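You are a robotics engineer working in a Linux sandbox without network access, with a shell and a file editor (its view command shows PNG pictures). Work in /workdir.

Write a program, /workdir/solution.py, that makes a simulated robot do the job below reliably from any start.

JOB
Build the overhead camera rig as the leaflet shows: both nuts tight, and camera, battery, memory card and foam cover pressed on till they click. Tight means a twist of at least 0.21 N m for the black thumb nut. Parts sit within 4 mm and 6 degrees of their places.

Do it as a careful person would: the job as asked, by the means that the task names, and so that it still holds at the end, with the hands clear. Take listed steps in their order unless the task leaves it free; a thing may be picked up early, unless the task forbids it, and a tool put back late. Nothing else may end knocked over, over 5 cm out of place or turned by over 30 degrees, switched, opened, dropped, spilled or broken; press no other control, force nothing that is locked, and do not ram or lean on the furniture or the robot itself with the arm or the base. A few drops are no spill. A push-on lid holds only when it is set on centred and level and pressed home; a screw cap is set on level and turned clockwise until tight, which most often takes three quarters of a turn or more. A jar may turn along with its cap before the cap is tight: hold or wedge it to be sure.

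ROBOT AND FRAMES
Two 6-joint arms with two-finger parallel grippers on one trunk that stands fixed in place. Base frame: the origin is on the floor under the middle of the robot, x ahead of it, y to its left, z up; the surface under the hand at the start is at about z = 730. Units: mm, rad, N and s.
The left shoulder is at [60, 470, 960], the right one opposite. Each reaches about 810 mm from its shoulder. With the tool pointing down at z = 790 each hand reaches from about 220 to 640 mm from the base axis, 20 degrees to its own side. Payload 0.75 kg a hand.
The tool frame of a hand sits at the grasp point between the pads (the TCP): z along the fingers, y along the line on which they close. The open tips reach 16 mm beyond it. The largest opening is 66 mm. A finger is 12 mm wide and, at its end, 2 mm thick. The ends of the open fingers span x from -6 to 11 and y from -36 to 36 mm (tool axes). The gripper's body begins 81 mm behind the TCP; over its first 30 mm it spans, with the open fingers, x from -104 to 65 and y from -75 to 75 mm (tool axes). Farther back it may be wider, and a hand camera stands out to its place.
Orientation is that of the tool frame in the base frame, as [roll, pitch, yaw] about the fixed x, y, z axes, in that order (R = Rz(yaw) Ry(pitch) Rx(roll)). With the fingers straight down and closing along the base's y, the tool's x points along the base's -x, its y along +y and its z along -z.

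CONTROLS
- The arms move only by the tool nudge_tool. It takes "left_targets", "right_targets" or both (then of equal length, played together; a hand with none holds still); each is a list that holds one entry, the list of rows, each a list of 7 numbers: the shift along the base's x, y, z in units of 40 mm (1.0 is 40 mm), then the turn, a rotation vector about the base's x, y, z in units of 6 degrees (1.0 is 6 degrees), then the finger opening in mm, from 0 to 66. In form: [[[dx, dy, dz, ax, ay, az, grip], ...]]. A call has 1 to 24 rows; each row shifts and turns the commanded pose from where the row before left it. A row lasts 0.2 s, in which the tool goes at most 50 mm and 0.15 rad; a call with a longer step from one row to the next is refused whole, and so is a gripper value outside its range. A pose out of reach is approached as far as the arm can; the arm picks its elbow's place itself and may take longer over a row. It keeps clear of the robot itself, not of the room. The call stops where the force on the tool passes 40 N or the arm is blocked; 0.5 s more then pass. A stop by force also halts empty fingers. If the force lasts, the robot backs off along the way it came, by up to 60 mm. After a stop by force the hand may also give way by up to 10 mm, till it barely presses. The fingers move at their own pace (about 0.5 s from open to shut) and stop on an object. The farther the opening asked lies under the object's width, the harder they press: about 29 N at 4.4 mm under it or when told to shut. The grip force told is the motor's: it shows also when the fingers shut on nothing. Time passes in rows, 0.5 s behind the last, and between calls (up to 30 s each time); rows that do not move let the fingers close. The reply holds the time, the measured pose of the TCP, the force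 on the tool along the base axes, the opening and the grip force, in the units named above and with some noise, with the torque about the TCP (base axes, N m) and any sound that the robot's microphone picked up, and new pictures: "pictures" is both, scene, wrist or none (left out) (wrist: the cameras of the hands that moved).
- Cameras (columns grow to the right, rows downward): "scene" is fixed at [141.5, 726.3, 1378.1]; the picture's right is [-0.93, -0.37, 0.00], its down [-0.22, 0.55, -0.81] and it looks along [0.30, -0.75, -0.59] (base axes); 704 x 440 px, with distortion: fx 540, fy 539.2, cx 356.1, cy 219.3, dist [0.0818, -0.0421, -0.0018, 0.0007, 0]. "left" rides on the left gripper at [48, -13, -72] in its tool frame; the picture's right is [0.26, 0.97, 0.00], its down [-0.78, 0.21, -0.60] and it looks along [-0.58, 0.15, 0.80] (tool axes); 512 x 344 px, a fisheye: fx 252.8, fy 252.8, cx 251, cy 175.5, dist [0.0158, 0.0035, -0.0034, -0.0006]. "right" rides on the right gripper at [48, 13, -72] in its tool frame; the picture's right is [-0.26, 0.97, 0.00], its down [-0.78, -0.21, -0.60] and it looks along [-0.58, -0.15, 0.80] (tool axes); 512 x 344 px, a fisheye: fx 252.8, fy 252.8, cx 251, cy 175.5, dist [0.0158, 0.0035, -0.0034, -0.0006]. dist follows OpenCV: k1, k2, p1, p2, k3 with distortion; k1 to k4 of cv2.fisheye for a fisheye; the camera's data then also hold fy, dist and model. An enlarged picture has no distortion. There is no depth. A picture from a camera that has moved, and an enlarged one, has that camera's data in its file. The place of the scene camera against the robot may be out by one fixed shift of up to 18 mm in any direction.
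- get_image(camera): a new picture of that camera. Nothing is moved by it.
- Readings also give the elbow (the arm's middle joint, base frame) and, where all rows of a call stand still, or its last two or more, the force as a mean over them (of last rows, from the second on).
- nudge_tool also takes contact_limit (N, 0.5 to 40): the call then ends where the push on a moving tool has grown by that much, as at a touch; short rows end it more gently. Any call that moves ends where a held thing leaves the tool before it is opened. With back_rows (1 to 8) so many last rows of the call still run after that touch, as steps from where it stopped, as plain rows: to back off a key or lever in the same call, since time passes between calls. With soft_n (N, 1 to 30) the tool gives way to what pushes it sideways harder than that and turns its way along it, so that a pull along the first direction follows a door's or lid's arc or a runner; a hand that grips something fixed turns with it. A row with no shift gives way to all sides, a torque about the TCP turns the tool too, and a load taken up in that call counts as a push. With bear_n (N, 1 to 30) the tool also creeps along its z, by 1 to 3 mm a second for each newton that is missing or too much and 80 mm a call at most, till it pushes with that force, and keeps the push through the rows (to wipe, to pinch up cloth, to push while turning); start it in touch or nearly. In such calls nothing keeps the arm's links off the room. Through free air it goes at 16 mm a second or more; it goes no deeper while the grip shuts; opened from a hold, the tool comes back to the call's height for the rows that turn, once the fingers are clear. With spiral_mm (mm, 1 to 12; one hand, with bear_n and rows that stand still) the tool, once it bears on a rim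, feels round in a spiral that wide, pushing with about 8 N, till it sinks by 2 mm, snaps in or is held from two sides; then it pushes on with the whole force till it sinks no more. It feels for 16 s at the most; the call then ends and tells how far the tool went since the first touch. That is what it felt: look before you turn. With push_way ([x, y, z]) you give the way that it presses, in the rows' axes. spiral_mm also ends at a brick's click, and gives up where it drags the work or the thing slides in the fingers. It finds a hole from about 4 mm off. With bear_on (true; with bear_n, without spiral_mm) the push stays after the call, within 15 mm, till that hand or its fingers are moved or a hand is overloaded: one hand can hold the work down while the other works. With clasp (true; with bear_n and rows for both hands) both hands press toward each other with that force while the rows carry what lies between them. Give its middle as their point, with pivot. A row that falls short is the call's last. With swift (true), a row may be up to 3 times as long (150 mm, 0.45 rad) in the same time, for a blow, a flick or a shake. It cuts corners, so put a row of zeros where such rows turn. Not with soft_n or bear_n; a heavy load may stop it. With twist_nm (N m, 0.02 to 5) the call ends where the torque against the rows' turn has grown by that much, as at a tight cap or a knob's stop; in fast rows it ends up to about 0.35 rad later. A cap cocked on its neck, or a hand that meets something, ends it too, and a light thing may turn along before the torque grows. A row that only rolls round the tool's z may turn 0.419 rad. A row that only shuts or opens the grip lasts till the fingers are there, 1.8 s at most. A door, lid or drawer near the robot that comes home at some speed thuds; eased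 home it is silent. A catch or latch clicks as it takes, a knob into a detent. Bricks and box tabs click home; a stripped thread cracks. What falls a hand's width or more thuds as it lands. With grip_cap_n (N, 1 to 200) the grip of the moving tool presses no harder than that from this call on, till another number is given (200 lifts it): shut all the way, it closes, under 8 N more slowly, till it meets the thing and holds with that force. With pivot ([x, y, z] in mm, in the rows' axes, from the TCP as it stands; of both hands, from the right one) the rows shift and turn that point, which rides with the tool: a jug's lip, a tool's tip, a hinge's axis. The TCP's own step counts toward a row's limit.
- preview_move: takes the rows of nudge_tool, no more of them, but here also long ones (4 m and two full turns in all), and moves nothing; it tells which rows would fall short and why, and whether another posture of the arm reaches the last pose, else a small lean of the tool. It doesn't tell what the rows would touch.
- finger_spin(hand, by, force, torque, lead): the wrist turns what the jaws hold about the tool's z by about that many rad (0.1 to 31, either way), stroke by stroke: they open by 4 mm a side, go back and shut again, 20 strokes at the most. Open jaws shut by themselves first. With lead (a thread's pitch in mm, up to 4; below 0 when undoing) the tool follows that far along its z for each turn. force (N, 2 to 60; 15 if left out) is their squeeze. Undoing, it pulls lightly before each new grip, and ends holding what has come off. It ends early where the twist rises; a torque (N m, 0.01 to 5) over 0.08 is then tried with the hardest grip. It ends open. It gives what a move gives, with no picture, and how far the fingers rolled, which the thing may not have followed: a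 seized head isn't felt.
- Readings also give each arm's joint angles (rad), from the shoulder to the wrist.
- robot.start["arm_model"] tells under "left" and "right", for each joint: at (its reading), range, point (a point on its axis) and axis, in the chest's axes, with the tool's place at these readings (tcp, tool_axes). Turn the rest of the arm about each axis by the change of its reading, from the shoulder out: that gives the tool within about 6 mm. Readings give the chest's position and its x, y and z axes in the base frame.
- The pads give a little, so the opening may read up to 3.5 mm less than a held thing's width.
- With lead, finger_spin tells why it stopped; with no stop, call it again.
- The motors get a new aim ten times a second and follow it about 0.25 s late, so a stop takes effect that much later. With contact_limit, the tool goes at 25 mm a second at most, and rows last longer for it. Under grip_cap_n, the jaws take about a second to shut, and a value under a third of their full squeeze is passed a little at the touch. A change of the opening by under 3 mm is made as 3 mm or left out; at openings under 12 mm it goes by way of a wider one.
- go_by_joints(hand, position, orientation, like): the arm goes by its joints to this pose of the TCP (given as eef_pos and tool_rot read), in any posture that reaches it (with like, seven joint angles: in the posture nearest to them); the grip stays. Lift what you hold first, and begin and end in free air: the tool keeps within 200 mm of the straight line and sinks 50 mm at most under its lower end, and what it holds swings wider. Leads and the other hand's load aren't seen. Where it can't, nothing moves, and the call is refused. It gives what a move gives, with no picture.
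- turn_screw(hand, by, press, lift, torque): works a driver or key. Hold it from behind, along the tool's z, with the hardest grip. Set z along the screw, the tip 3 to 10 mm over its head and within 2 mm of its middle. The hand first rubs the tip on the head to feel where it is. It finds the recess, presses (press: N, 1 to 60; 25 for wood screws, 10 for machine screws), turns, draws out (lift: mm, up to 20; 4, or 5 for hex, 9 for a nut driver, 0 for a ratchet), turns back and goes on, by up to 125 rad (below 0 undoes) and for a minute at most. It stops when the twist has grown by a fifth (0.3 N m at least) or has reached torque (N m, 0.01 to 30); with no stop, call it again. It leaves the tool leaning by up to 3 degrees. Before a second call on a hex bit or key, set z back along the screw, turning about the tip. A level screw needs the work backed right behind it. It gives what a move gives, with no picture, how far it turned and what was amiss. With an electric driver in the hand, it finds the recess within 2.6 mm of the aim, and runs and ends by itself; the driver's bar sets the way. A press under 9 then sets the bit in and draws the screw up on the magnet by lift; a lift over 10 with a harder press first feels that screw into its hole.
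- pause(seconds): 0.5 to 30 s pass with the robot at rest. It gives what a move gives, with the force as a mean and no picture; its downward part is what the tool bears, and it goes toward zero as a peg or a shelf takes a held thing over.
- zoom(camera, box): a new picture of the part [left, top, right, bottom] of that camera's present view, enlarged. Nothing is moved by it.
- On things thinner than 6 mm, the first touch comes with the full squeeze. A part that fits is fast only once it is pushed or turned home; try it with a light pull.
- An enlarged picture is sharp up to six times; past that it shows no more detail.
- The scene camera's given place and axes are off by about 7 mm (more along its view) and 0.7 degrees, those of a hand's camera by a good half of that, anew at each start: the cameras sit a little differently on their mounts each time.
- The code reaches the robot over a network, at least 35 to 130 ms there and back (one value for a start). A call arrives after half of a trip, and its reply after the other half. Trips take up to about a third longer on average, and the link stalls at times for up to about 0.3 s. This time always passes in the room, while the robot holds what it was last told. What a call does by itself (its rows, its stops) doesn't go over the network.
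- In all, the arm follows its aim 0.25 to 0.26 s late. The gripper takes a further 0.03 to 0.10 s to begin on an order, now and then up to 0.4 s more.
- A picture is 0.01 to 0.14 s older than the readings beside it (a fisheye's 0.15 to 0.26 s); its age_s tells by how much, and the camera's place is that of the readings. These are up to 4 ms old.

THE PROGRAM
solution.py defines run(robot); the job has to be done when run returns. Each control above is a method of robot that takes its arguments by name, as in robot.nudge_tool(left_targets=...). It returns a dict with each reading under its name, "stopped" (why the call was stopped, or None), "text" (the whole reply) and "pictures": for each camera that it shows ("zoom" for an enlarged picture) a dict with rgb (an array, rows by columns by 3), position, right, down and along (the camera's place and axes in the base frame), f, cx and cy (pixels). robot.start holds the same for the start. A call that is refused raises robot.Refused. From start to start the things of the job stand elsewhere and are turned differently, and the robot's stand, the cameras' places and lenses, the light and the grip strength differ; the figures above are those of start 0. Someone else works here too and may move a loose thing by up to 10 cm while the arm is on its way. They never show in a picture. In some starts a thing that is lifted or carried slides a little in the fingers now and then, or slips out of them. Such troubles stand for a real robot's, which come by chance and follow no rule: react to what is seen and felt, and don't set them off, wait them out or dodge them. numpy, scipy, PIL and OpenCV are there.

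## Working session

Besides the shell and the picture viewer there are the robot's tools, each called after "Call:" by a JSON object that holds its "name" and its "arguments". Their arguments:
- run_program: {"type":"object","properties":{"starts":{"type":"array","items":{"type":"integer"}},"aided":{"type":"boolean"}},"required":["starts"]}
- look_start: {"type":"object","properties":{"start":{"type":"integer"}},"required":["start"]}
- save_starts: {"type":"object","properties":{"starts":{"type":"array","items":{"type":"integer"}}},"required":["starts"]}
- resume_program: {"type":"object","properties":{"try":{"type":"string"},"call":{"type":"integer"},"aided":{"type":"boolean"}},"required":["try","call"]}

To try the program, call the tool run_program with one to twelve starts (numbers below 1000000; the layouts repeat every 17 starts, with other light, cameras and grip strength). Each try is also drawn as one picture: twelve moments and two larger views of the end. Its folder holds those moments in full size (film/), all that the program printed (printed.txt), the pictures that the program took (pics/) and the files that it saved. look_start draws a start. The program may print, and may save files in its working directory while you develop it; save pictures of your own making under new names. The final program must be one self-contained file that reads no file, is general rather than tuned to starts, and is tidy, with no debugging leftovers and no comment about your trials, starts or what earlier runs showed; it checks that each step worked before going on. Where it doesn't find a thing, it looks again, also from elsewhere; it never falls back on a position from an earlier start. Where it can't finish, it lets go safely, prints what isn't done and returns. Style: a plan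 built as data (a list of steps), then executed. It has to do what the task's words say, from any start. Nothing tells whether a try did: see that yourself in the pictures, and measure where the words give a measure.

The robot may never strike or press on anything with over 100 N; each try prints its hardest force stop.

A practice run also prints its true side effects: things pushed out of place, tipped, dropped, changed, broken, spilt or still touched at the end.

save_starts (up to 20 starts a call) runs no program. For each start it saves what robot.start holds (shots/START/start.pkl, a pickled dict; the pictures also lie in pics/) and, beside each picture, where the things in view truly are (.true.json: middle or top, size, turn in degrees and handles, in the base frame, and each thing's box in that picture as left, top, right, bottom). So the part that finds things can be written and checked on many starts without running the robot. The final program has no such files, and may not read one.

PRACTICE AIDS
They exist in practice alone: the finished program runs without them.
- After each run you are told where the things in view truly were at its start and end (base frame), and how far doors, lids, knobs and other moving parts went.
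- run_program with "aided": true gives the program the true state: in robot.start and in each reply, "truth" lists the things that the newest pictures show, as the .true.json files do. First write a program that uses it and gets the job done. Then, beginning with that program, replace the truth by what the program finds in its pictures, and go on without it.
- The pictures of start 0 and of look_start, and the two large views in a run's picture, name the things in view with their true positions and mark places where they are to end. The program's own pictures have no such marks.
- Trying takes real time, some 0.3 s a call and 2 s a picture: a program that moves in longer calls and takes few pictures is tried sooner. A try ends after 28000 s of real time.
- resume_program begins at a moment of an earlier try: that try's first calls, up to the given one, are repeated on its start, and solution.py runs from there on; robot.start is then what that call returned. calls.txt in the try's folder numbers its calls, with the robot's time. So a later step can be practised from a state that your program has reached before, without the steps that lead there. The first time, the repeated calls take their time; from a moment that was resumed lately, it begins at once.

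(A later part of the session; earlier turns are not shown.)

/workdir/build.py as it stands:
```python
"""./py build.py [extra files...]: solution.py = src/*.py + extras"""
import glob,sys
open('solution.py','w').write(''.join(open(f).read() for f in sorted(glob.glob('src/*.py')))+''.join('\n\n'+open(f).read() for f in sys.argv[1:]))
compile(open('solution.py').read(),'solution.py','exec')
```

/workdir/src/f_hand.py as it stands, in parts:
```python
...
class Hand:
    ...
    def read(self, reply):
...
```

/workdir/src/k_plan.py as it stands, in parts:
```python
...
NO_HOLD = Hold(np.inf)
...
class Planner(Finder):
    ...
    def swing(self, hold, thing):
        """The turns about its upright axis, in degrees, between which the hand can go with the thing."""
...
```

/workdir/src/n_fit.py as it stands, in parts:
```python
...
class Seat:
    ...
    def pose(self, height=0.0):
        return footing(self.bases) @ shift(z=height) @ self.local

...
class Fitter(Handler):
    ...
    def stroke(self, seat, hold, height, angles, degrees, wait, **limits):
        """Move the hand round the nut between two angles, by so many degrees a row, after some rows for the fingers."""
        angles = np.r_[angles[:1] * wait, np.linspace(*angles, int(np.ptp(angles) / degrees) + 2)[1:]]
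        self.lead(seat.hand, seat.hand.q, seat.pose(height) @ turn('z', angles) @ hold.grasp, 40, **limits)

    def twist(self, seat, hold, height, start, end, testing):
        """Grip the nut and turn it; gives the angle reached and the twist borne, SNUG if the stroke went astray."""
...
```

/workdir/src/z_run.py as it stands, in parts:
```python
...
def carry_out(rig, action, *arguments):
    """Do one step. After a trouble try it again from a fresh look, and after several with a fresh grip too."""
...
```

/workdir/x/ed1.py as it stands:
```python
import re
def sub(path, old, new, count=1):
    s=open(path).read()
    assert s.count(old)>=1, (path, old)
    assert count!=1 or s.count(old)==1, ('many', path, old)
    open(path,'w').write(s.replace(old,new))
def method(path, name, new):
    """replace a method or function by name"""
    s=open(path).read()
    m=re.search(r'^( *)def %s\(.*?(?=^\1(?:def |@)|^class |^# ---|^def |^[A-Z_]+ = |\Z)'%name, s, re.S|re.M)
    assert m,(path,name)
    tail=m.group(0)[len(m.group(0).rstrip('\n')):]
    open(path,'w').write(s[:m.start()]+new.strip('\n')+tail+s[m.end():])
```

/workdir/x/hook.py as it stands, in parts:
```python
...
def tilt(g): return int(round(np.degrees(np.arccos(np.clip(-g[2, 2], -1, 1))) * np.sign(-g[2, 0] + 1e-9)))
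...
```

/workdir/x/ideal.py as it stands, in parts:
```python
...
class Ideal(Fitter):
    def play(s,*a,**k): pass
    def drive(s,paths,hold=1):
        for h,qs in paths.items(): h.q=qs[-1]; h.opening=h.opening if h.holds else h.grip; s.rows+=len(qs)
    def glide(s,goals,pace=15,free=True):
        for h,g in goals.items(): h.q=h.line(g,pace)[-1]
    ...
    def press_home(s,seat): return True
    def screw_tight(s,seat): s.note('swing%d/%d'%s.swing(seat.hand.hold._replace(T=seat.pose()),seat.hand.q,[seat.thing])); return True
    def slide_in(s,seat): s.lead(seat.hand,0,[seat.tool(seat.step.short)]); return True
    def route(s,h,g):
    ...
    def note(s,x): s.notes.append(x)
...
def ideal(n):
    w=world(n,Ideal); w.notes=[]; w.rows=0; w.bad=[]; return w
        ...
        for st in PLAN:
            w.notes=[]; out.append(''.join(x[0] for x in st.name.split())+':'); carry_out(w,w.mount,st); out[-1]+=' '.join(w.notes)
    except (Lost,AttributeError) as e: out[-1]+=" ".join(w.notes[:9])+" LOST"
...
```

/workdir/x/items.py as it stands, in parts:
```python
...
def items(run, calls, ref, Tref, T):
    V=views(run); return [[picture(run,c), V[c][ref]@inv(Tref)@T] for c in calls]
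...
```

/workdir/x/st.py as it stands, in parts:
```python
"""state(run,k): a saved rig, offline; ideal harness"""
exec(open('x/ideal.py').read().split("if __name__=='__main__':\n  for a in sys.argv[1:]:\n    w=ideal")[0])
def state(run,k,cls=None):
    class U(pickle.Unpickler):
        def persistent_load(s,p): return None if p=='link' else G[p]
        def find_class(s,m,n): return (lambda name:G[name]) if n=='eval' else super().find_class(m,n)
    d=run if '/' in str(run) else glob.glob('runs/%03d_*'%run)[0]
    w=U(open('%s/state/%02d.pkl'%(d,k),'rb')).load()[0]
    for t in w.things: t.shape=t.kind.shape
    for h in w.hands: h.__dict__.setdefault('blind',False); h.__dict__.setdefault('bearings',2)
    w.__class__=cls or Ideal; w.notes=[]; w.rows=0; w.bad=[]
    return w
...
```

```bash
cd /workdir && cat src/k_plan.py src/f_hand.py
```

```text
# ---------------------------------------------------------------- choosing how to grip

FINGER_ROOM, GRIP_ERROR = 8.0, 3.0
REGRASP = 2.5

# A hand that holds a thing by a grasp, and comes in from so far back. T is the thing's pose, turned to suit the grasp;
# q holds the postures at the stations, and before is the same hold where the thing was earlier.
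Hold = namedtuple('Hold', 'cost hand grasp width back T q before', defaults=[None] * 7)
NO_HOLD = Hold(np.inf)


def cheapest(holds):
    return min(holds, key=lambda hold: hold.cost, default=NO_HOLD)


def opening_for(width):
    return min(width + 2 * FINGER_ROOM, WIDEST)


def lift_for(thing):
    return 25.0 if thing.parent is None else thing.lift


def stations(tools, rise, back):
    """The tool's poses on the way up from a grasp, and last the one from which it comes in or to which it backs off."""
    heights = np.linspace(0, rise, int(rise / 30) + 2)
    return np.stack([shift(z=h) @ tools for h in heights] + [tools @ shift(z=-back / 2), tools @ shift(z=-back)], -3)


class Planner(Finder):
    """Chooses grasps that serve both where a thing lies and where it goes, with a regrasp between if need be."""

    def grasps(self, hand, thing):
        """The holds, not yet placed anywhere, that leave the thing itself clear of the gripper."""
        kind = thing.kind
        holds = []
        for width in np.unique(kind.widths):
            k = np.flatnonzero(kind.widths == width)
            tool = np.concatenate([finger_blocks(width + 4), hand.body])
            room = np.min([clearance(spread_blocks(kind.grasps[k] @ shift(z=-back), tool), kind.blocks) for back in (0, 20, 40)], 0)
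            k = k[room > 1]
            holds += [Hold(cost + 0.8 * hand.hides(kind, inv(grasp), width), hand, grasp, width, back)
                      for cost, grasp, back in zip(kind.costs[k], kind.grasps[k], kind.standoff(kind.grasps[k], width))]
        return holds

    def reach(self, hand, tools, rise, back):
        """The postures along the stations of each tool pose, for either bend of the wrist, and their strain."""
        qs = hand.angles(stations(tools, rise, back)).swapaxes(-2, -3)
        cost = strain(qs)
        cost = 0.5 * (cost.max(-1) + cost[..., 0])
        cost[np.abs(qs - qs[..., :1, :]).max((-1, -2)) > 1.3] = np.inf
        lowest = (tools[..., 2, :3] @ hand.body.reshape(-1, 3).T).min(-1) + tools[..., 2, 3]
        cost[lowest < TABLE_Z + 4] = np.inf
        return cost, qs

    def placed(self, holds, thing, T, rise, without=()):
        """Those of one hand's holds that work with the thing at the pose T, each at its best posture."""
        if not holds:
            return []
        hand, poses = holds[0].hand, T @ thing.kind.alike
        cost, qs = self.reach(hand, poses @ np.array([hold.grasp for hold in holds])[:, None], rise,
                              np.array([hold.back for hold in holds])[:, None])
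        cost, qs = cost.reshape(len(holds), -1), qs.reshape(len(holds), -1, *qs.shape[-2:])
        widths, fixed = np.array([hold.width for hold in holds]), self.obstacles((thing, *without))
        best, choice = np.full(len(holds), np.inf), np.zeros(len(holds), int)
        for trial in np.argsort(cost, 1).T[:20]:
            pending = np.flatnonzero(cost[np.arange(len(holds)), trial] < best - 0.1)
            for width in np.unique(widths[pending]):
                k = pending[widths[pending] == width]
                blocks = hand.blocks_at(qs[k, trial[k]], opening_for(width))
                room = np.minimum(clearance(blocks[:, :8], fixed), clearance(blocks[:, 8:], fixed) / 2 - 1)
                room = room.reshape(len(k), -1).min(1)
                total = np.where(room > 1, cost[k, trial[k]] + 3 / np.maximum(room, 1) - 3 / 14, np.inf)
                choice[k] = np.where(total < best[k], trial[k], choice[k])
                best[k] = np.minimum(best[k], total)
        return [hold._replace(cost=hold.cost + best[i], T=poses[choice[i] // 2], q=qs[i, choice[i]], before=hold)
                for i, hold in enumerate(holds) if np.isfinite(best[i])]

    def swing(self, hold, thing):
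        """The turns about its upright axis, in degrees, between which the hand can go with the thing."""
        hand, angles = hold.hand, np.arange(-90, 91, 6)
        qs = hand.angles(hold.T @ turn('z', angles) @ hold.grasp)[:, int(hold.q[0][4] < 0)]
        blocks, fixed = hand.blocks_at(qs, opening_for(hold.width)), self.obstacles([thing])
        free = (strain(qs) < 4) & (clearance(blocks[:, :8], fixed) > 1) & (clearance(blocks[:, 8:], fixed) > 10)
        free[1:] &= np.abs(np.diff(qs, axis=0)).max(1) < 0.3
        return (max(angles[~free & (angles > 0)].min(initial=96) - 6, 0), min(angles[~free & (angles < 0)].max(initial=-96) + 6, 0))

    def turning_hold(self, thing, seat, rise):
        """The best hold for screwing the thing down to its seat: one with long strokes, and as nearly from above as may be."""
        holds = [hold for hand in self.hands for hold in self.placed(self.grasps(hand, thing), thing, seat, rise)]
        return cheapest(hold._replace(cost=hold.cost + (120 / (np.ptp(self.swing(hold, thing)) + 1)) ** 2 + 2 * hold.grasp[2, 2])
                        for hold in holds)

    def hopes(self, holds, thing, poses):
        """For each pose of the thing a lower bound of the cost of any of one hand's holds there."""
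        if not holds:
            return np.full(len(poses), np.inf)
        alike = thing.kind.alike[::max(len(thing.kind.alike) // 8, 1)]
        tools = poses[:, None, None] @ alike[:, None] @ np.array([hold.grasp for hold in holds])
        return (strain(holds[0].hand.angles(tools)).min(-1) + [hold.cost for hold in holds]).min((1, 2))

    def spots(self, thing):
        """Upright poses on free parts of the board and of the foot's plate."""
        kind = thing.kind
        radius = norm(kind.size[:2]) / 2
        on_board = [self.board.T @ shift(x, y) for x in np.arange(-165 + radius, 150, 24) for y in np.arange(-324, 325, 36)]
        on_foot = [self.foot.T @ shift(x, y, 10) for x in (radius - 54, 0) for y in (-70, -35, 0, 35, 70)]
        places = np.array(on_board + on_foot)
        pad = np.array([block(2 * radius + 10, 2 * radius + 10, 3, 60)])
        places = places[clearance(spread_blocks(places, pad), self.obstacles([thing])) > 0]
        yaws = turn('z', np.arange(0, 360 / len(kind.alike), 30))
        return (places[:, None] @ yaws @ shift(*-kind.shape.centre[:2])).reshape(-1, 4, 4)

    def meetings(self, thing):
        """Upright poses in the air over the board, where one hand may pass the thing to the other."""
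        x = self.board.T[0, 3]
        places = np.array([shift(x + dx, y, z) for dx in (-110, -50) for y in (-70, 0, 70) for z in (820, 900, 1000)])
        yaws = turn('z', np.arange(0, 360 / len(thing.kind.alike), 22.5))
        poses = (places[:, None] @ yaws).reshape(-1, 4, 4)
        return poses[clearance(spread_blocks(poses, thing.kind.blocks), self.obstacles([thing])) > 25]

    def pairs(self, gives, takes):
        """The cheapest pair of holds by which two hands can have the thing at once."""
        def blocks(hold):
            return hold.hand.blocks_at(hold.q[[0, -2, -1]], opening_for(hold.width))

        best = (NO_HOLD, NO_HOLD)
        if not gives or not takes:
            return best
        costs, bodies = np.array([take.cost for take in takes]), np.array([blocks(take) for take in takes])
        tools = np.array([take.T @ take.grasp for take in takes])
        for give in sorted(gives, key=lambda hold: hold.cost):
            tool = give.T @ give.grasp
            k = np.flatnonzero((give.cost + costs + 0.6 < best[0].cost + best[1].cost)
                               & ((norm(tools[:, :3, 3] - tool[:3, 3], 1) > 24) | (np.abs(tools[:, :3, 1] @ tool[:3, 1]) < 0.3)))
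            room, body = np.full(len(k), FAR), blocks(give)
            for mine, theirs in ((0, 0), (0, 1), (1, 0), (0, 2), (2, 0)):
                room = np.minimum(room, clearance(bodies[k, theirs], body[mine]))
                k, room = k[room > 3], room[room > 3]
            total = costs[k] + 15 / room
            if len(k) and give.cost + total.min() < best[0].cost + best[1].cost:
                best = (give, takes[k[total.argmin()]]._replace(cost=total.min()))
        return best

    def regrasp(self, thing, firsts, lasts, bound, penalty):
        """The cheapest way, under the bound, from one of the first holds to one of the last:
        the hold that leaves the thing, the one that takes it again, and whether they meet in the air."""
        firsts, lasts = ({hand: sorted((h for h in holds if h.hand is hand), key=lambda hold: hold.cost)[:90]
                          for hand in self.hands} for holds in (firsts, lasts))
        best = (NO_HOLD, NO_HOLD, False)
        for in_air in (False, True) if thing.kind.stands else (True,):
            poses = self.meetings(thing) if in_air else self.spots(thing)
            extra = penalty + (2.0 if in_air and thing.kind.stands else 0.0)
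            hope = {(i, hand): self.hopes(holds[hand], thing, poses) for i, holds in enumerate((firsts, lasts)) for hand in self.hands}
            ways = [(hope[0, a][k] + hope[1, b][k] + extra, poses[k], a, b) for k in range(len(poses))
                    for a in self.hands for b in self.hands if a is not b or not in_air]
            ways.sort(key=lambda way: way[0] + 0.6 * self.chance.random())
            fruitful = 0
            for least, T, a, b in ways[:40 if in_air else 250]:
                if least < bound - 0.1 and fruitful < 6:
                    takes = self.placed(lasts[b], thing, T, 25)
                    gives = self.placed(firsts[a], thing, T, 25) if takes else []
                    give, take = self.pairs(gives, takes) if in_air else (cheapest(gives), cheapest(takes))
                    fruitful += give.cost + take.cost < 5
                    if give.cost + take.cost + extra < bound:
                        bound, best = give.cost + take.cost + extra, (give, take, in_air)
        return bound, best

    def plan(self, thing, seat, rise, penalty):
        """The cost of bringing the thing to the seat, and the next thing to do for it: 'pick', 'insert' or
        'set down' with a hold, or 'pass' with two. A hold that is already taken may be a little too deep."""
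        holder = thing.parent if thing.parent in self.hands else None
        grasps = {hand: self.grasps(hand, thing) for hand in self.hands}
        if holder:
            firsts = [holder.hold._replace(cost=0.0, grasp=inv(thing.local))]
        else:
            firsts = [hold for hand in self.hands for hold in self.placed(grasps[hand], thing, thing.T, lift_for(thing))]
        spare = GRIP_ERROR if holder else 0
        direct = cheapest(hold for hand in self.hands for hold in self.placed(
            [first for first in firsts if first.hand is hand], thing, shift(z=spare) @ seat, rise - spare))
        cost, give = direct.cost, NO_HOLD
        if cost > penalty + 1:
            lasts = [hold for hand in self.hands for hold in self.placed(grasps[hand], thing, seat, rise)]
            cost, (give, take, in_air) = self.regrasp(thing, firsts, lasts, cost, penalty)
        if np.isinf(cost):
            return cost, None, ()
        if not holder:
            return cost, 'pick', [(direct if give is NO_HOLD else give).before]
        if give is NO_HOLD:
            return cost, 'insert', [direct]
        return (cost, 'pass', [give, take]) if in_air else (cost, 'set down', [give])


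# ---------------------------------------------------------------- the arms

UPPER_ARM, FOREARM, TOOL = np.array([59.55, 0, 300.0]), 300.0, 199.7
STRAIGHT = np.arctan2(UPPER_ARM[0], UPPER_ARM[2])
LEAST_BEND = 0.2
LOWEST = np.array([-3.0, -1.7, STRAIGHT + LEAST_BEND, -2.98, -1.7, -2.98])
HIGHEST = np.array([3.0, 1.15, 2.95, 2.98, 1.95, 2.98])
PLAY = np.array([2.5, 12.5, 7.0, 2.0, 2.5, 2.5]) / 1000
STIFFNESS = np.array([90, 320, 265, 50, 110, 10]) * 1000.0
SLACK = np.array([0.8, 1.2, 1.2, 2.0, 2.0, 2.0]) / 1000
STILL = np.array([0.4, 0.4, 0.6, 1.5, 1.2, 3.0]) / 1000
WIDEST = 66.0

# Sections of a finger (z, x from, x to, inner and outer y beyond half the opening) and the gripper's body.
FINGER = ((-77, -20, 20, 7, 27), (-54, -28, 27, 7, 27), (-32, -19.5, 18.5, 4.5, 24.5), (-8, -10.5, 13.5, 2.2, 13.2),
          (16, -2, 9.5, -0.1, 1.9))
GRIPPER = [span(-22, 22, -79, 79, -106, -75), span(-38, 34, -60, 60, -108, -92), span(-40, 20, -35, 35, -142, -104),
           span(-108, -38, -30, 30, -145, -97), span(-34, 34, -34, 34, -230, -140)]
UPPER_BLOCKS = np.array([span(-45, 95, -55, 55, 90, 345)])
FORE_BLOCKS = np.array([span(-42, 42, -45, 45, -30, 310)])


def finger_rings(sections, opening, side):
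    rings = np.array([[(x1, opening / 2 + outer, z), (x0, opening / 2 + outer, z), (x0, opening / 2 + inner, z),
                       (x1, opening / 2 + inner, z)] for z, x0, x1, inner, outer in sections])
    return rings if side > 0 else (rings * (1, -1, 1))[:, ::-1]


def finger_blocks(opening, thicker=0.0):
    sections = np.array(FINGER) + thicker * np.array([0, -1, 1, -0.5, 1])
    sections[-1, 0] += thicker
    return np.array([np.r_[a, b] for side in SIDES
                     for rings in [finger_rings(sections, opening, side)] for a, b in zip(rings, rings[1:])])


def finger_shape(opening):
    """The outline of the fingers' ends."""
    sections = ((-25, -15.9, 16.27, 4.2, 20.4), (16, -1.34, 8.69, -0.1, 1.62))
    return Shape(*[list(rings) + [np.tile(rings[-1].mean(0), (4, 1))]
                   for rings in (finger_rings(sections, opening, side) for side in SIDES)], spacing=0.5)


def joint_frames(shoulder, q):
    """The frames of the six joints and of the tool, for one set of angles or for many."""
    a = np.moveaxis(np.degrees(q), -1, 0)
    steps = (pose(shoulder) @ turn('z', a[0]), turn('y', a[1]), pose(UPPER_ARM) @ turn('y', a[2]),
             shift(z=FOREARM) @ turn('z', a[3]), turn('y', a[4]), turn('z', a[5]), shift(z=TOOL))
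    return list(itertools.accumulate(steps, np.matmul))


def joint_effect(frames, point):
    """How a point that rides on the tool shifts and turns with each joint."""
    axes = np.array([T[:3, i] for T, i in zip(frames, (2, 1, 1, 2, 1, 2))])
    return np.r_[np.cross(axes, point - np.array([T[:3, 3] for T in frames[:6]])).T, axes.T]


def camera_pose(view):
    return pose(view['position'], Rotation.from_matrix(np.array([view['right'], view['down'], view['along']]).T).as_matrix())


def wrapped(angles):
    return (angles + np.pi) % (2 * np.pi) - np.pi


def solve(shoulder, T):
    """Joint angles for tool poses, with the wrist bent either way: shape (..., 2, 6). The elbow always stays a little bent."""
    wrist = T[..., :3, 3] - TOOL * T[..., :3, 2] - shoulder
    upper = norm(UPPER_ARM)
    bend = np.arccos(np.clip(((wrist ** 2).sum(-1) - upper ** 2 - FOREARM ** 2) / (2 * upper * FOREARM), -1, np.cos(LEAST_BEND)))
    waist = np.arctan2(wrist[..., 1], wrist[..., 0])
    lift = (np.arctan2(np.hypot(wrist[..., 0], wrist[..., 1]), wrist[..., 2])
            - np.arctan2(FOREARM * np.sin(bend), upper + FOREARM * np.cos(bend)))
    M = turn('y', -np.degrees(lift + bend)) @ turn('z', -np.degrees(waist)) @ T
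    q = np.stack([waist, lift - STRAIGHT, bend + STRAIGHT, np.arctan2(M[..., 1, 2], M[..., 0, 2]),
                  np.arccos(np.clip(M[..., 2, 2], -1, 1)), np.arctan2(M[..., 2, 1], -M[..., 2, 0])], -1)
    return np.stack([q, wrapped(q * (1, 1, 1, 1, -1, 1) + (0, 0, 0, np.pi, 0, np.pi))], -2)


def nearest(both, q):
    """Of the two solutions the one nearer to q, continued past the half turn if that is nearer."""
    both = q + wrapped(both - q)
    second = np.abs(both[..., 1, :] - q).sum(-1) < np.abs(both[..., 0, :] - q).sum(-1)
    return np.where(second[..., None], both[..., 1, :], both[..., 0, :])


def strain(q):
    """How awkward each posture is: infinite where it is out of reach or too near a singular one."""
    bend, wrist = np.maximum(q[..., 2] - STRAIGHT, 0.01), np.maximum(np.abs(q[..., 4]), 0.01)
    room = np.minimum(q - LOWEST, HIGHEST - q)
    cost = 0.45 * (0.5 / bend) ** 3 + 0.5 * (0.35 / wrist) ** 2 + 0.5 * np.exp(-np.abs(room) / 0.12).sum(-1)
    return np.where((bend > 0.27) & (wrist > 0.18) & (room > 0).all(-1), cost + 0.05 * np.abs(q[..., 3]), np.inf)


def singular(q):
    """Whether the wrist or the elbow is so nearly straight that the arm may stall or fold the wrong way."""
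    return abs(q[4]) < 0.15 or q[2] < STRAIGHT + 0.8 * LEAST_BEND


def apart(a, b):
    """Roughly how far, in mm, the arm moves between two postures."""
    return norm((a - b) * (500, 500, 400, 160, 220, 110), -1)


class Hand:
    """An arm. Joint angles are those that the motors read; the true ones differ by estimated offsets."""

    parent = None

    def __init__(self, belief, side, start):
        self.belief, self.side, self.sign = belief, side, 1 if side == 'left' else -1
        self.shoulder = np.array([60.0, 470 * self.sign, 960])
        self.senses = np.array([-self.sign, 1, 1, -self.sign, 1, -self.sign])
        self.slot = belief.add(self, 15)
        self.errors, self.bearings = np.zeros(15), 0
        belief.P[self.slot, self.slot] = np.diag(np.r_[[0.035] * 6, SLACK, [2.5] * 3] ** 2)
        self.q = None
        self.read(start)
        self.aim, self.grip = self.pose_read, WIDEST
        self.way, self.bias, self.adrift = np.zeros(6), np.zeros(6), True
        self.holds, self.hold, self.blind, self.way_out = None, None, False, []
        view = start['pictures'][side]
        self.optics = view['f'], np.array([view['cx'], view['cy']]), np.array(view['dist'])
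        self.view_size = np.array(view['rgb'].shape[1::-1])
        self.mount = inv(self.pose_read) @ camera_pose(view)
        self.camera = Frame(belief, self, self.mount)
        self.camera.doubt(3.5, 0.4)
        self.body = np.array(GRIPPER + [block(25, 30, -97, -71, 53, -13 * self.sign)])

    def read(self, reply):
        self.pose_read = pose(reply[self.side + '_eef_pos'],
                              Rotation.from_euler('xyz', reply[self.side + '_tool_rot']).as_matrix())
        self.opening, self.squeeze = reply[self.side + '_gripper_width'], reply[self.side + '_grip_force']
        self.force = np.array(reply.get(self.side + '_mean force', reply[self.side + '_ft_force']))
        self.moment = np.array(reply[self.side + '_moment'])
        told = np.delete(reply[self.side + '_joint angles'], 2) * self.senses
        q = nearest(solve(self.shoulder, self.pose_read), told)
        q = q if np.abs(q - told).max() < 0.01 else told
        if self.q is not None:
            self.loosen(np.exp(-np.abs(q - self.q).max() / 0.7))
        self.q = q

    def read_view(self, view):
        """A picture's data tell where the arm has settled."""
        self.pose_read = camera_pose(view) @ inv(self.mount)
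        q = nearest(solve(self.shoulder, self.pose_read), self.q)
        self.q = q if np.abs(q - self.q).max() < 0.03 else self.q

    def loosen(self, keep):
        """The part of the offsets that goes with the posture fades as the arm moves."""
        slack, P = np.arange(6, 12) + self.slot.start, self.belief.P
        self.errors[6:12] *= keep
        P[slack] *= keep
        P[:, slack] *= keep
        P[slack, slack] += (1 - keep ** 2) * SLACK ** 2

    def correct(self, step):
        self.errors = self.errors + step

    def frames(self, q):
        return joint_frames(self.shoulder + self.errors[12:], q + self.errors[:6] + self.errors[6:12])

    def angles(self, T):
        """Both sets of joint readings for true tool poses."""
        return solve(self.shoulder + self.errors[12:], T) - self.errors[:6] - self.errors[6:12]

    @property
    def T(self):
        return self.frames(self.q)[-1]

    def effect(self, point):
        J = joint_effect(self.frames(self.q), point)
        return np.c_[J, J, np.eye(6, 3)]

    def blocks_at(self, qs, opening, load=NO_BLOCKS):
        """The arm's blocks, and those of a load given in the tool's frame, at many joint readings."""
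        frames = self.frames(np.reshape(qs, (-1, 6)))
        tool = np.concatenate([finger_blocks(opening), self.body, load])
        return np.concatenate([spread_blocks(frames[6], tool), spread_blocks(frames[1], UPPER_BLOCKS),
                               spread_blocks(frames[2], FORE_BLOCKS)], 1)

    @property
    def load(self):
        return NO_BLOCKS if self.holds is None else carry(self.holds.local, self.holds.kind.blocks)

    @property
    def gripping(self):
        return self.squeeze > 2.5 and self.opening > 0.3 * self.hold.width

    @property
    def blocks(self):
        return self.blocks_at(self.q, self.opening)[0]

    def pixels(self, points):
        """Where points of the camera's frame show in its fisheye picture."""
        f, middle, k = self.optics
        angle = np.arctan2(norm(points[..., :2], -1), points[..., 2])[..., None]
        return middle + f * angle * np.polyval(np.r_[k[::-1], 1], angle ** 2) * unit(points[..., :2])

    def hides(self, kind, local, width):
        """Whether the fingers hide most of a part, held so, from the hand's own camera."""
        view = inv(self.camera.local)
        fingers = carry(view, finger_blocks(width, 1.2))[:, BLOCK_FACES].reshape(-1, 3, 3)
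        return hidden(carry(view @ local, kind.shape.points[::9]), fingers).mean() > 0.62

    def sag(self, q):
        """How far the command has to lie from a joint's reading to bear the weight of the arm and of its load."""
        frames = joint_frames(self.shoulder, q)
        sag = joint_effect(frames, frames[-1][:3, 3])[2] * np.array([0, 36, 28, 20, 20, 0]) / 1e6
        if self.holds is not None:
            kind = self.holds.kind
            sag += kind.weight * joint_effect(frames, carry(frames[-1] @ self.holds.local, kind.shape.centre))[2] / STIFFNESS
        return sag

    def learn(self, before):
        """After a move through free air: take in the part of the joints' lag that neither weight nor friction explains."""
        lag = nearest(solve(self.shoulder, self.aim), self.q) - self.q - self.sag(self.q) - self.bias
        went = (self.q - before) * self.way > STILL
        self.bias = np.clip(self.bias + 0.35 * (lag - np.where(went, PLAY * self.way, np.clip(lag, -PLAY, PLAY))), -0.04, 0.04)

    def command(self, q, push=None):
        """The pose to command so that the joints go to q in spite of sag and friction, and push with a force at a point."""
        angles = q + self.sag(q) + PLAY * self.way + self.bias
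        if push is not None:
            angles += push[0] @ joint_effect(self.frames(q), push[1])[:3] / STIFFNESS
        return joint_frames(self.shoulder, angles)[-1]

    def commands(self, qs, start, push=None):
        """Poses to command, one a row, that lead the joints from start through qs."""
        aims = []
        for before, q in zip([start, *qs], qs):
            self.way = np.where(np.abs(q - before) > STILL, np.sign(q - before), 0)
            aims.append(self.command(q, push))
        return aims

    def line(self, goal, pace, start=None):
        """Joint readings, one a row, along the straight line to a true tool pose."""
        q = self.q if start is None else start
        T = self.frames(q)[-1]
        d = gap(T, goal)
        count = int(max(norm(d[:3]) / pace, norm(d[3:]) / 0.141)) + 1
        qs = []
        for k in range(1, count + 1):
            q = nearest(self.angles(moved(T, d * k / count)), q)
            qs.append(q)
        return qs

    def sweep(self, start, goal, pace):
        """Joint readings, one a row, along the straight line in joint space."""
        tools = self.frames(np.linspace(start, goal, 6))[-1]
        steps = np.array([gap(a, b) for a, b in zip(tools, tools[1:])])
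        count = int(max(5 * norm(steps[:, :3], 1).max() / pace, 5 * norm(steps[:, 3:], 1).max() / 0.135,
                        np.abs(goal - start).max() / 0.2)) + 1
        return list(np.linspace(start, goal, count + 1)[1:])
```

```bash
cd /workdir && cat src/i_route.py src/j_find.py
```

```text
# ---------------------------------------------------------------- getting about

TABLE_Z, BOARD_Z = 730.0, 742.0
ROOM = np.array([span(-500, 1500, -1200, 1200, 600, TABLE_Z)]
                + [block(150, 150, 700, 900, 60, s * 470) for s in SIDES] + [span(-300, 175, -390, 390, 700, 852)])
UNSEEN = np.array([span(230, 850, -620, 560, 700, 975)])
# In the board's frame: what stands round it (the leaflet, the cupboard and the cloth).
ROUND_BOARD = np.array([np.r_[rect(190, 440, -12, 345), rect(60, 440, 310, 410)], span(-260, 700, -900, -660, -12, 1200),
                        span(60, 300, 400, 640, -12, 45)])
TRAVEL_ROOM = (22.0, 11.0)


class Traveller(Watcher):
    """Finds ways round the things, and places to look from."""

    def __init__(self, robot):
        super().__init__(robot)
        self.board = self.add('board', BOARD)
        self.board.put(None, shift(490, 0, BOARD_Z), (80, 80, 1.5), (0.15, 0.15, 3))
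        self.surveyed = False
        self.chance = np.random.default_rng(1)

    def obstacles(self, without=(), arm=None):
        """The blocks of the room and of the things not held, and those of one arm with its load."""
        blocks = [ROOM, carry(self.board.T, ROUND_BOARD) if self.surveyed else UNSEEN]
        blocks += [t.blocks for t in self.things
                   if t.known and t not in without and not any(t is hand.holds for hand in self.hands)]
        if arm is not None:
            blocks.append(arm.blocks_at(arm.q, arm.opening, arm.load if arm.holds not in without else NO_BLOCKS)[0])
        return np.concatenate(blocks)

    def waypoint(self, hand, ends, tree):
        """A random posture to head for: one high over the table, or one that backs off from a posture of the tree."""
        chance = self.chance
        if chance.random() < 0.4:
            q = ends[0] + chance.random() * (ends[1] - ends[0]) + chance.normal((0, -0.5, 0.15, 0, 0, 0), 0.3)
        else:
            q = tree[chance.integers(len(tree))]
            T = hand.frames(q)[-1] @ shift(z=-chance.uniform(0, 80))
            inward = chance.uniform(-0.05, 0.25) * (hand.shoulder - T[:3, 3])
            q = nearest(hand.angles(moved(T, chance.normal(np.r_[inward + (0, 0, 40), 0, 0, 0], [40] * 3 + [0.2] * 3))), q)
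        return np.clip(q, LOWEST, HIGHEST)

    def connect(self, hand, ends, advance):
        """Grow a tree of postures from each end till they meet; gives the chain from one end to the other."""
        trees, parents = [[q] for q in ends], [[None], [None]]

        def grow(side, target):
            k = int(np.argmin(apart(np.array(trees[side]), target)))
            q = advance(trees[side][k], target)
            if q is target or apart(q, trees[side][k]) > 5:
                trees[side].append(q)
                parents[side].append(k)
                return q

        def branch(side):
            k = len(trees[side]) - 1
            while k is not None:
                yield trees[side][k]
                k = parents[side][k]

        for side in (0, 1) * 350:
            q = grow(side, self.waypoint(hand, ends, trees[side]))
            if q is not None and grow(1 - side, q) is q:
                return list(branch(0))[::-1] + list(branch(1))[1:]
        return None

    def shorten(self, chain, advance):
        """Cut the corners of a chain of postures where there is room."""
        for _ in range(25 if len(chain) > 2 else 0):
            i, j = sorted(self.chance.choice(len(chain) - 1, 2, replace=False))
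            a, b = (chain[k] + self.chance.random() * (chain[k + 1] - chain[k]) for k in (i, j))
            if advance(a, b) is b:
                chain = chain[:i + 1] + [a, b] + chain[j + 1:]
        kept = [0]
        while kept[-1] < len(chain) - 1:
            k = kept[-1]
            kept.append(next((j for j in range(len(chain) - 1, k + 1, -1) if advance(chain[k], chain[j]) is chain[j]), k + 1))
        return [chain[k] for k in kept]

    def route(self, hand, goal):
        """Joint readings, one a row, of a free way to the goal, the slower the tighter it is; None if none is found.
        A load stays over the table."""
        fixed, ends = self.obstacles(arm=self.other(hand)), np.array([hand.q, goal])
        opening = hand.opening if hand.holds else max(hand.opening, hand.grip)
        table_edge = self.board.T[0, 3] - BOARD.size[0] / 2

        def room(qs):
            inward = hand.frames(qs)[-1][:, 0, 3] - table_edge
            return np.minimum(clearance(hand.blocks_at(qs, opening, hand.load), fixed), inward if hand.holds else FAR)

        def advance(a, b):
            """How far the arm gets on the straight way from a to b."""
            qs = np.linspace(a, b, int(apart(a, b) / 15) + 2)
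            for k in range(1, len(qs), 16):
                wanted = (at_ends + margin / 200 * apart(qs[k:k + 16, None], ends)).min(1)
                free = room(qs[k:k + 16]) >= np.minimum(wanted, margin)
                if not free.all():
                    return qs[k - 1 + np.argmin(free)]
            return b

        at_ends = np.minimum(0.7 * room(ends), room(ends) - 1)
        for margin in TRAVEL_ROOM:
            chain = [hand.q, goal] if advance(hand.q, goal) is goal else self.connect(hand, ends, advance)
            if chain is not None:
                chain, pace = self.shorten(chain, advance), margin * (1.5 if hand.holds else 2)
                qs = [q for a, b in zip(chain, chain[1:]) for q in hand.sweep(a, b, pace)]
                return qs[:-1] + [0.3 * ([hand.q] + qs)[-2] + 0.7 * goal, goal]
        return None

    def travel(self, hand, goal, later=()):
        """Go to a posture, after the other arm has made way for it, and for the later ones, if it has to."""
        other = self.other(hand)
        crowded = clearance(hand.blocks_at([goal, *later], WIDEST, hand.load), other.blocks).min() < 22
        if crowded and not other.holds:
            self.park(other)
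        path = self.route(hand, goal)
        if path is None and not other.holds:
            self.park(other)
            path = self.route(hand, goal)
        if path is None:
            raise Trouble('no free way for the %s arm' % hand.side)
        self.drive(hand, path)

    def park(self, hand):
        goal = hand.angles(shift(270, 400 * hand.sign, 1090) @ DOWN)[0]
        if apart(hand.q, goal) > 60:
            path = self.route(hand, goal)
            if path is None:
                raise Trouble('no free way to park the %s arm' % hand.side)
            self.drive(hand, path)

    def viewpoint(self, hand, target, distance, wish, ignore=(), avoid=NO_BLOCKS):
        """A posture from which the hand's camera has a clear view of the target from about that distance.
        wish gives a cost for camera poses; the ignored things may be in the view's way."""
        around, down, roll, far = (a.ravel() for a in np.meshgrid(
            np.arange(-180, 180, 20), (8, 20, 35, 50, 65, 80), np.arange(-180, 180, 30), (0.85, 1, 1.25, 1.6, 2.1)))
        cameras = (pose(target) @ turn('z', around) @ turn('y', 90 + down) @ shift(z=-distance * far)
                   @ turn('z', roll) @ turn('x', -10))
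        qs = hand.angles(cameras @ inv(hand.camera.local))
        cost = strain(qs) + apart(qs, hand.q) / 500 + (wish(cameras) + 3 * np.abs(np.log(far)))[:, None]
        order = np.argsort(cost, None)[:min(np.isfinite(cost).sum(), 900)]
        fixed = np.concatenate([self.obstacles(arm=self.other(hand) if self.other(hand).holds else None), avoid])
        screens = [t.blocks for t in self.things if t.known and t not in ignore and t.kind is not BOARD]
        screens = np.concatenate(screens + [self.other(hand).blocks if self.other(hand).holds else NO_BLOCKS])
        probes = target + np.array([(0, 0, 0), (9, 0, 5), (-9, 0, 5), (0, 9, 5), (0, -9, 5)])
        for first in range(0, len(order), 30):
            chunk = order[first:first + 30]
            room = clearance(hand.blocks_at(qs.reshape(-1, 6)[chunk], WIDEST, hand.load), fixed)
            for k in chunk[room > 25]:
                seen_from = inv(cameras[k // 2])
                if not hidden(carry(seen_from, probes), carry(seen_from, screens)[:, BLOCK_FACES].reshape(-1, 3, 3)).any():
                    return qs.reshape(-1, 6)[k]
        return None


def facing(direction, weight=3.0):
    """A wish for cameras that look in this direction."""
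    return lambda cameras: weight * norm(cameras[:, :3, 2] - unit(direction), 1)


# ---------------------------------------------------------------- finding things

HALF_BOARD = BOARD.size[:2] / 2
BRIDGE_ON_BOARD = shift(-95, 0, 14)
SEARCHED = np.array([span(-200, 270, -520, 520, -12, 40)])
SURE_FIT, CLEAR_FIT = 0.55, 0.65
# For the left hand, and mirrored for the right: a place on the board, the way to look at it, and from how far.
BEARINGS = [((0, 0), (1, -0.5, -2), 380), ((40, 0), (0, -1, -1.5), 380), ((-50, 0), (0, 0, -1), 400),
            ((0, 40), (1, 0, -1), 380), ((60, -40), (0.5, -0.5, -1), 420), ((-40, 0), (0.5, 0.3, -1), 340)]
SURVEY = [((20, 100), (1, 0, -1), 400), ((-110, 200), (0, 0, -1), 330), ((20, 330), (0.5, 0, -1), 330)]
SEARCH_SPOTS = np.array([(x, y) for y in (380, -380, 190, -190, 0) for x in (-110, 80)], float)


def laid(kind, T):
    """A pose on the board's plane let down on the board, on the table or across the edge; and whether it is level."""
    centre, corners = carry(T, kind.shape.centre)[:2], carry(T, kind.blocks).reshape(-1, 3)
    i = np.argmax(np.abs(centre) - HALF_BOARD)
    outward = np.eye(3)[i] * np.sign(centre[i])
    beyond = corners[corners[:, 2] < corners[:, 2].min() + 2] @ outward - HALF_BOARD[i]
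    over = abs(centre[i]) - HALF_BOARD[i]
    if over < 0:
        return T, over < -8
    if beyond.min() > 0:
        return shift(z=TABLE_Z - BOARD_Z) @ T, beyond.min() > 4
    edge = pose(outward * HALF_BOARD[i])
    tip = rotation(np.cross((0, 0, 1), outward) * np.arcsin((BOARD_Z - TABLE_Z) / max(beyond.max(), 30)))
    return edge @ pose(R=tip) @ inv(edge) @ T, False


class Finder(Traveller):
    """Searches pictures for things whose places are not known."""

    def __init__(self, robot):
        super().__init__(robot)
        self.bridge, self.foot = [self.add(name, kind) for name, kind in LOOSE][:2]

    def lay(self, thing, T, mm):
        """Believe that the thing lies within so many mm of this pose on the board's plane."""
        T, level = laid(thing.kind, T)
        T = self.board.T @ T
        thing.put(None, T, (mm, mm, 0.4 if level else 5), (0.25, 0.25, mm) if level else (6, 6, mm),
                  axes=SAME, about=carry(T, thing.kind.shape.centre))

    def patches(self, hand, picture, thing):
        """How well each pixel has the thing's colour, and which pixels show the table where nothing known stands."""
        view = inv(hand.camera.T) @ self.board.T
        free = ~picture.cover(self.screen(picture, hand, thing), 3)
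        if self.surveyed:
            free &= picture.cover(carry(view, SEARCHED)) & ~picture.cover(carry(view, ROUND_BOARD[::2]))
        return picture.tint(thing.kind.colour) * free, free

    def guesses(self, hand, picture, thing, rests):
        """Poses on the board's plane at which the thing's outline fits a patch of its colour, the best first."""
        kind, view = thing.kind, inv(hand.camera.T) @ self.board.T
        eye, tint = inv(view), self.patches(hand, picture, thing)[0]

        def under(pixel, T):
            ray = eye[:3, :3] @ picture.rays(pixel)
            centre = carry(laid(kind, T)[0], kind.shape.centre)
            return shift(*(eye[:3, 3] + ray * (centre[2] - eye[2, 3]) / min(ray[2], -0.1) - centre)[:2]) @ T

        scale = picture.f * -eye[2, 2] / eye[2, 3]
        density = cv2.GaussianBlur(cv2.resize(tint, None, fx=0.25, fy=0.25, interpolation=cv2.INTER_AREA),
                                   (0, 0), max(scale * np.sort(kind.size)[1] / 13, 1))
        peaks = np.argwhere((density > 0.25) & (density >= cv2.dilate(density, np.ones((7, 7)))))
        peaks = peaks[np.argsort(-density[peaks[:, 0], peaks[:, 1]])[:5], ::-1] * 4.0 + 1.5
        found = []
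        for peak, rest in itertools.product(peaks, rests):
            period = 360 / len(kind.alike) if abs(rest[2, 2]) > 0.9 else 360
            count = int(period / 360 * 0.6 * scale * norm((rest[:3, :3] @ kind.size)[:2])) + 1
            for yaw in np.arange(count) * period / count:
                T = under(peak, under(peak, turn('z', yaw) @ rest))
                for fit in picture.slide(kind.shape, view @ laid(kind, T)[0], scale * (0.3 * kind.size.max() + 5), 1):
                    found.append((fit.score, under(picture.project(carry(fit.T, kind.shape.centre)), T)))
        best = []
        for score, T in sorted(found, key=lambda guess: -guess[0]):
            if len(best) < 6 and score > 0.25 and all(norm(gap(T, other) * (1, 1, 1, 30, 30, 30)) > 12 for other in best):
                best.append(T)
        return best

    def judge(self, hand, picture, thing, guesses):
        """Fit the thing from each guess: how well its edges, its silhouette and its colour agree, the guess and the fit,
        the best first."""
        shape, (tint, free) = thing.kind.shape, self.patches(hand, picture, thing)
        judged = []
        for T, start in guesses:
            self.lay(thing, T, 6)
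            prior, spread = inv(hand.camera.T) @ thing.T, self.belief.spread(thing, hand.camera)
            fit = picture.settle(shape, prior if start is None else start, prior, spread, 8)
            fit = picture.polish(shape, fit, prior, spread) if fit.score > 0.35 else fit
            inner = picture.cover(carry(fit.T, shape.triangles))
            near, far = (cv2.dilate(inner.astype(np.uint8), None, iterations=n) > 0 for n in (3, 8))
            shown = (inner & free).sum() / (inner.sum() + 1) * picture.inside(picture.project(carry(fit.T, shape.points))).mean()
            if shown > 0.6 and len(fit.points):
                rim = picture.sample(cv2.erode(np.float32(inner), None, iterations=2), picture.project(fit.points)) < 0.9
                colour = tint[inner & free].mean() - tint[far & ~near].mean()
                bonus = picture.tab_bonus(thing.kind, fit.T) - TWIN_MARGIN * (T[2, 2] < 0.9)
                judged.append((np.average(fit.matches, weights=1 + 2 * rim) + 0.3 * (colour + shown - 1.7) + bonus, T, fit))
        return sorted(judged, key=lambda entry: -entry[0])

    def search(self, hand, picture, thing, tumbled):
        """Look for the thing all over a wide picture, and make sure of it in an enlarged one."""
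        rests = thing.kind.rests if tumbled else thing.kind.rests[:1]
        judged = self.judge(hand, picture, thing, [(T, None) for T in self.guesses(hand, picture, thing, rests)])
        if not judged or judged[0][0] < SURE_FIT - 0.1:
            return False
        place = judged[0][2].T
        close = self.snap(hand, carry(hand.camera.T @ place, thing.kind.shape.corners))
        guesses = [(T, fit.T) for worth, T, fit in judged[:4] if worth > judged[0][0] - 0.2]
        judged = self.judge(hand, close, thing, guesses + [guesses[0] @ twin for twin in thing.kind.twins])
        if not judged or judged[0][0] < (SURE_FIT if hand.bearings else CLEAR_FIT):
            return False
        self.lay(thing, judged[0][1], 60)
        self.accept(hand, thing, judged[0][2])
        thing.known, thing.sightings = True, thing.sightings + 1
        return True

    def lay_out_kit(self):
        """The bridge's props tell where the board is, and the board where to look for the racks."""
        T = upright(self.bridge.T) @ inv(BRIDGE_ON_BOARD)
        self.board.put(None, shift(z=BOARD_Z - T[2, 3]) @ T, (4, 4, 0.3), (0.1, 0.1, 1))
        self.board.known = self.surveyed = True
        for name, kind, place, contents in RACKS:
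            rack = self.add(name, kind)
            rack.put(self.board, self.board.T @ place, (5, 5, 0.3), (0.2, 0.2, 2))
            rack.known = True
            for part_name, part_kind, slot in contents:
                part = self.add(part_name, part_kind)
                part.put(rack, rack.T @ slot, (0.6, 0.6, 0.5), (0.8, 0.8, 1.5))
                part.known = True

    def overview(self, hand, spot, direction, distance):
        """A wide picture of a spot on the board, given as for the left hand; None if there is no place to take it from."""
        mirror = np.array([1, hand.sign, 1])
        q = self.viewpoint(hand, carry(self.board.T, (*spot, 0) * mirror), distance, facing(direction * mirror), self.things)
        if q is not None:
            self.travel(hand, q)
            return self.snap(hand)

    def take_bearings(self, hand, *view):
        """Learn how the arm's readings are off from a picture of the bridge and the foot, if they fit it clearly."""
        picture, seen = self.overview(hand, *view), False
        for thing in (self.bridge, self.foot) if picture else ():
            if thing.known:
                seen |= bool(self.sight(hand, picture, thing, CLEAR_FIT))
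            elif thing is self.bridge or self.surveyed:
                seen |= self.search(hand, picture, thing, False)
            if self.bridge.known and not self.surveyed:
                self.lay_out_kit()
        hand.bearings += seen and self.foot.known

    def scan(self, hand, *view, tumbled=False):
        """Take a wide picture of a place: sight the known things in it, and search it for the others."""
        picture, absent = self.overview(hand, *view), set()
        if picture is None:
            return
        for thing in sorted(self.things, key=lambda thing: thing not in (self.bridge, self.foot)):
            if thing.known and not any(thing.rides_on(h) for h in self.hands):
                thing.sightings += bool(self.sight(hand, picture, thing, SURE_FIT))
        for thing in self.things:
            if not (thing.known or thing.kind in absent or self.search(hand, picture, thing, tumbled or thing.kind is FOAM)):
                absent.add(thing.kind)

    def survey(self):
        """Calibrate the arms on the big parts, and find everything else."""
        for hand in self.hands:
            self.set_grip(hand, 24, 3)
            self.check_mount(hand)
            hand.grip = WIDEST
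        for view, hand in itertools.product(BEARINGS, self.hands):
            if hand.bearings < 2:
                self.take_bearings(hand, *view)
        if not all(hand.bearings for hand in self.hands):
            raise Trouble('the bridge and the foot do not show clearly')
        for view, hand in itertools.product(SURVEY, self.hands):
            self.scan(hand, *view)
        for thing in self.things:
            if thing.kind.colour == 'brown' and not thing.sightings:
                thing.known = False
        for thing in self.things:
            self.find(thing)

    def find(self, thing):
        """Search for a thing from ever other places, first round where it was last believed to be."""
        last = carry(inv(self.board.T), thing.centre)[:2] if thing.sightings else None
        for tumbled in (thing.sightings > 0, True, True):
            spots = sorted(SEARCH_SPOTS, key=lambda spot: 0 if last is None else norm(spot - last))
            for x, y in ([] if last is None else [np.clip(last, -HALF_BOARD, HALF_BOARD)] * 2) + spots:
                if thing.known:
                    return
                hand = self.left if y > 0 else self.right
                hand = self.other(hand) if hand.holds else hand
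                direction = (*self.chance.uniform(-0.5, 0.5, 2) + (0.4, -0.3), -1)
                self.scan(hand, (x, y * hand.sign), direction, 300, tumbled=tumbled)
        if not thing.known:
            raise Lost('the %s is nowhere to be seen' % thing.name)
```

```bash
cd /workdir && cat > x/ed2.py <<'EOF'
exec(open('x/ed1.py').read())
sub('x/ideal.py','''    def drive(s,paths,hold=1):
        for h,qs in paths.items(): h.q=qs[-1]; h.opening=h.opening if h.holds else h.grip; s.rows+=len(qs)
''','''    def drive(s,h,qs):
        n=sum(map(singular,qs))
        if n: s.note('S%d'%n)
        h.q=qs[-1]; h.opening=h.opening if h.holds else h.grip; s.rows+=len(qs)
''')
sub('x/ideal.py','''    def screw_tight(s,seat): s.note('swing%d/%d'%s.swing(seat.hand.hold._replace(T=seat.pose()),seat.hand.q,[seat.thing])); return True
''','''    def twist(s,seat,hold,height,a,b,testing):
        s.stroke(seat,hold,height,[a,b],8,3); s.turned=getattr(s,'turned',0)+a-b
        return b,(0.4 if s.turned>2000 else 0.1)
    def turning_hold(s,t,*a):
        s.turned=0; h=super().turning_hold(t,*a)
        if h is not NO_HOLD: s.note('%s%d swing%d/%d'%(h.hand.side[0],tilt(h.grasp),*s.swing(h,t)))
        return h
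''')
sub('x/ideal.py','carry_out(w,w.mount,st)','carry_out(w,w.tighten if st.finish=="screw" else w.mount,st)')
sub('x/st.py',"h.__dict__.setdefault('bearings',2)","h.__dict__.setdefault('bearings',2); h.senses=np.array([-h.sign,1,1,-h.sign,1,-h.sign])")
EOF
./py x/ed2.py; echo '{"until": 21}' > opt.json; ./py build.py; (timeout 550 ./py x/ideal.py 0 1 > /tmp/i0.txt 2>&1 &) ; timeout 550 ./py x/ideal.py 6 16 > /tmp/i1.txt 2>&1; cat /tmp/i0.txt /tmp/i1.txt
```

```text
0 cpu 30s rows 1587 foot [506. -33.]->[506. -33.] | lp:l23 c0.1 | rp:l-23 ~r90 S6 c0.2 | ls:l0 _ l53 S4 c0.7 S2 | rs:l-30 S3 _ r60 S2 c0.2 | llp:l38 c0.3 | rlp:l8 _ S3 r45 c0.2 S2 | ld:l53 c0.7 S4 | rd:l45 S4 ~r68 S3 c0.4 S3 | b:r-23 S4 c0.4 | ln:r0 _ l-45 S7 c0.2 S2 | totln:l8 swing78/-60 | rn:r8 c0.2 | totrn:r8 swing90/-90 | l:r-52 S5 c0.4 S9 | c:r45 S4 c0.2 S3 S3 | mc:r60 S3 c0.5 S2 S2 | b:r68 S3 c0.3 S3 | m:r30 c0.1 S2 | fc:r-45 c0.1 S3
6 cpu 30s rows 1527 foot [518. -20.]->[497. -41.] | lp:l83 S1 c0.1 | rp:l-68 S3 ~r90 S6 c0.1 | ls:l15 _ l53 c0.7 | rs:r-8 S3 _ r53 S2 c0.7 S3 S4 | llp:l45 S5 c0.2 S4 | rlp:l-15 _ S2 r45 c0.2 S2 | ld:l53 c0.7 S4 | rd:l45 S4 ~r68 S3 c0.4 S3 | b:r-23 S4 c0.2 | ln:r0 _ l-45 c0.2 S2 | totln:l8 swing84/-72 S2 | rn:r-45 c0.1 S3 | totrn:r8 swing90/-90 S3 | l:r-37 c0.5 | c:r-30 c0.4 | mc:r60 S4 c0.4 S4 | b:r68 S3 c0.3 S3 | m:r23 c0.1 S2 | fc:r-45 c0.1
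16 cpu 26s rows 1519 foot [564. -24.]->[525. -34.] | lp:l83 S3 c0.2 | rp:l30 S2 ~r83 S4 c0.2 | ls:l60 S5 c0.3 | rs:r60 S2 c0.3 | llp:l-15 _ l38 c0.3 | rlp:l0 _ S2 r45 c0.2 S2 | ld:l60 c0.5 S3 | rd:l45 S4 ~r68 S3 c0.4 S2 | b:r-30 S4 c0.4 | ln:r0 _ l-45 c0.2 S3 | totln:l-52 swing42/-30 S3 | rn:r-45 c0.2 S3 | totrn:r8 swing66/-90 S3 | l:r68 S2 c0.5 S3 | c:r0 _ r45 c0.4 S5 | mc:r68 S3 c0.4 S1 S3 | b:r68 S4 c0.3 S3 | m:r30 c0.1 S1 | fc:r-45 c0.1
```

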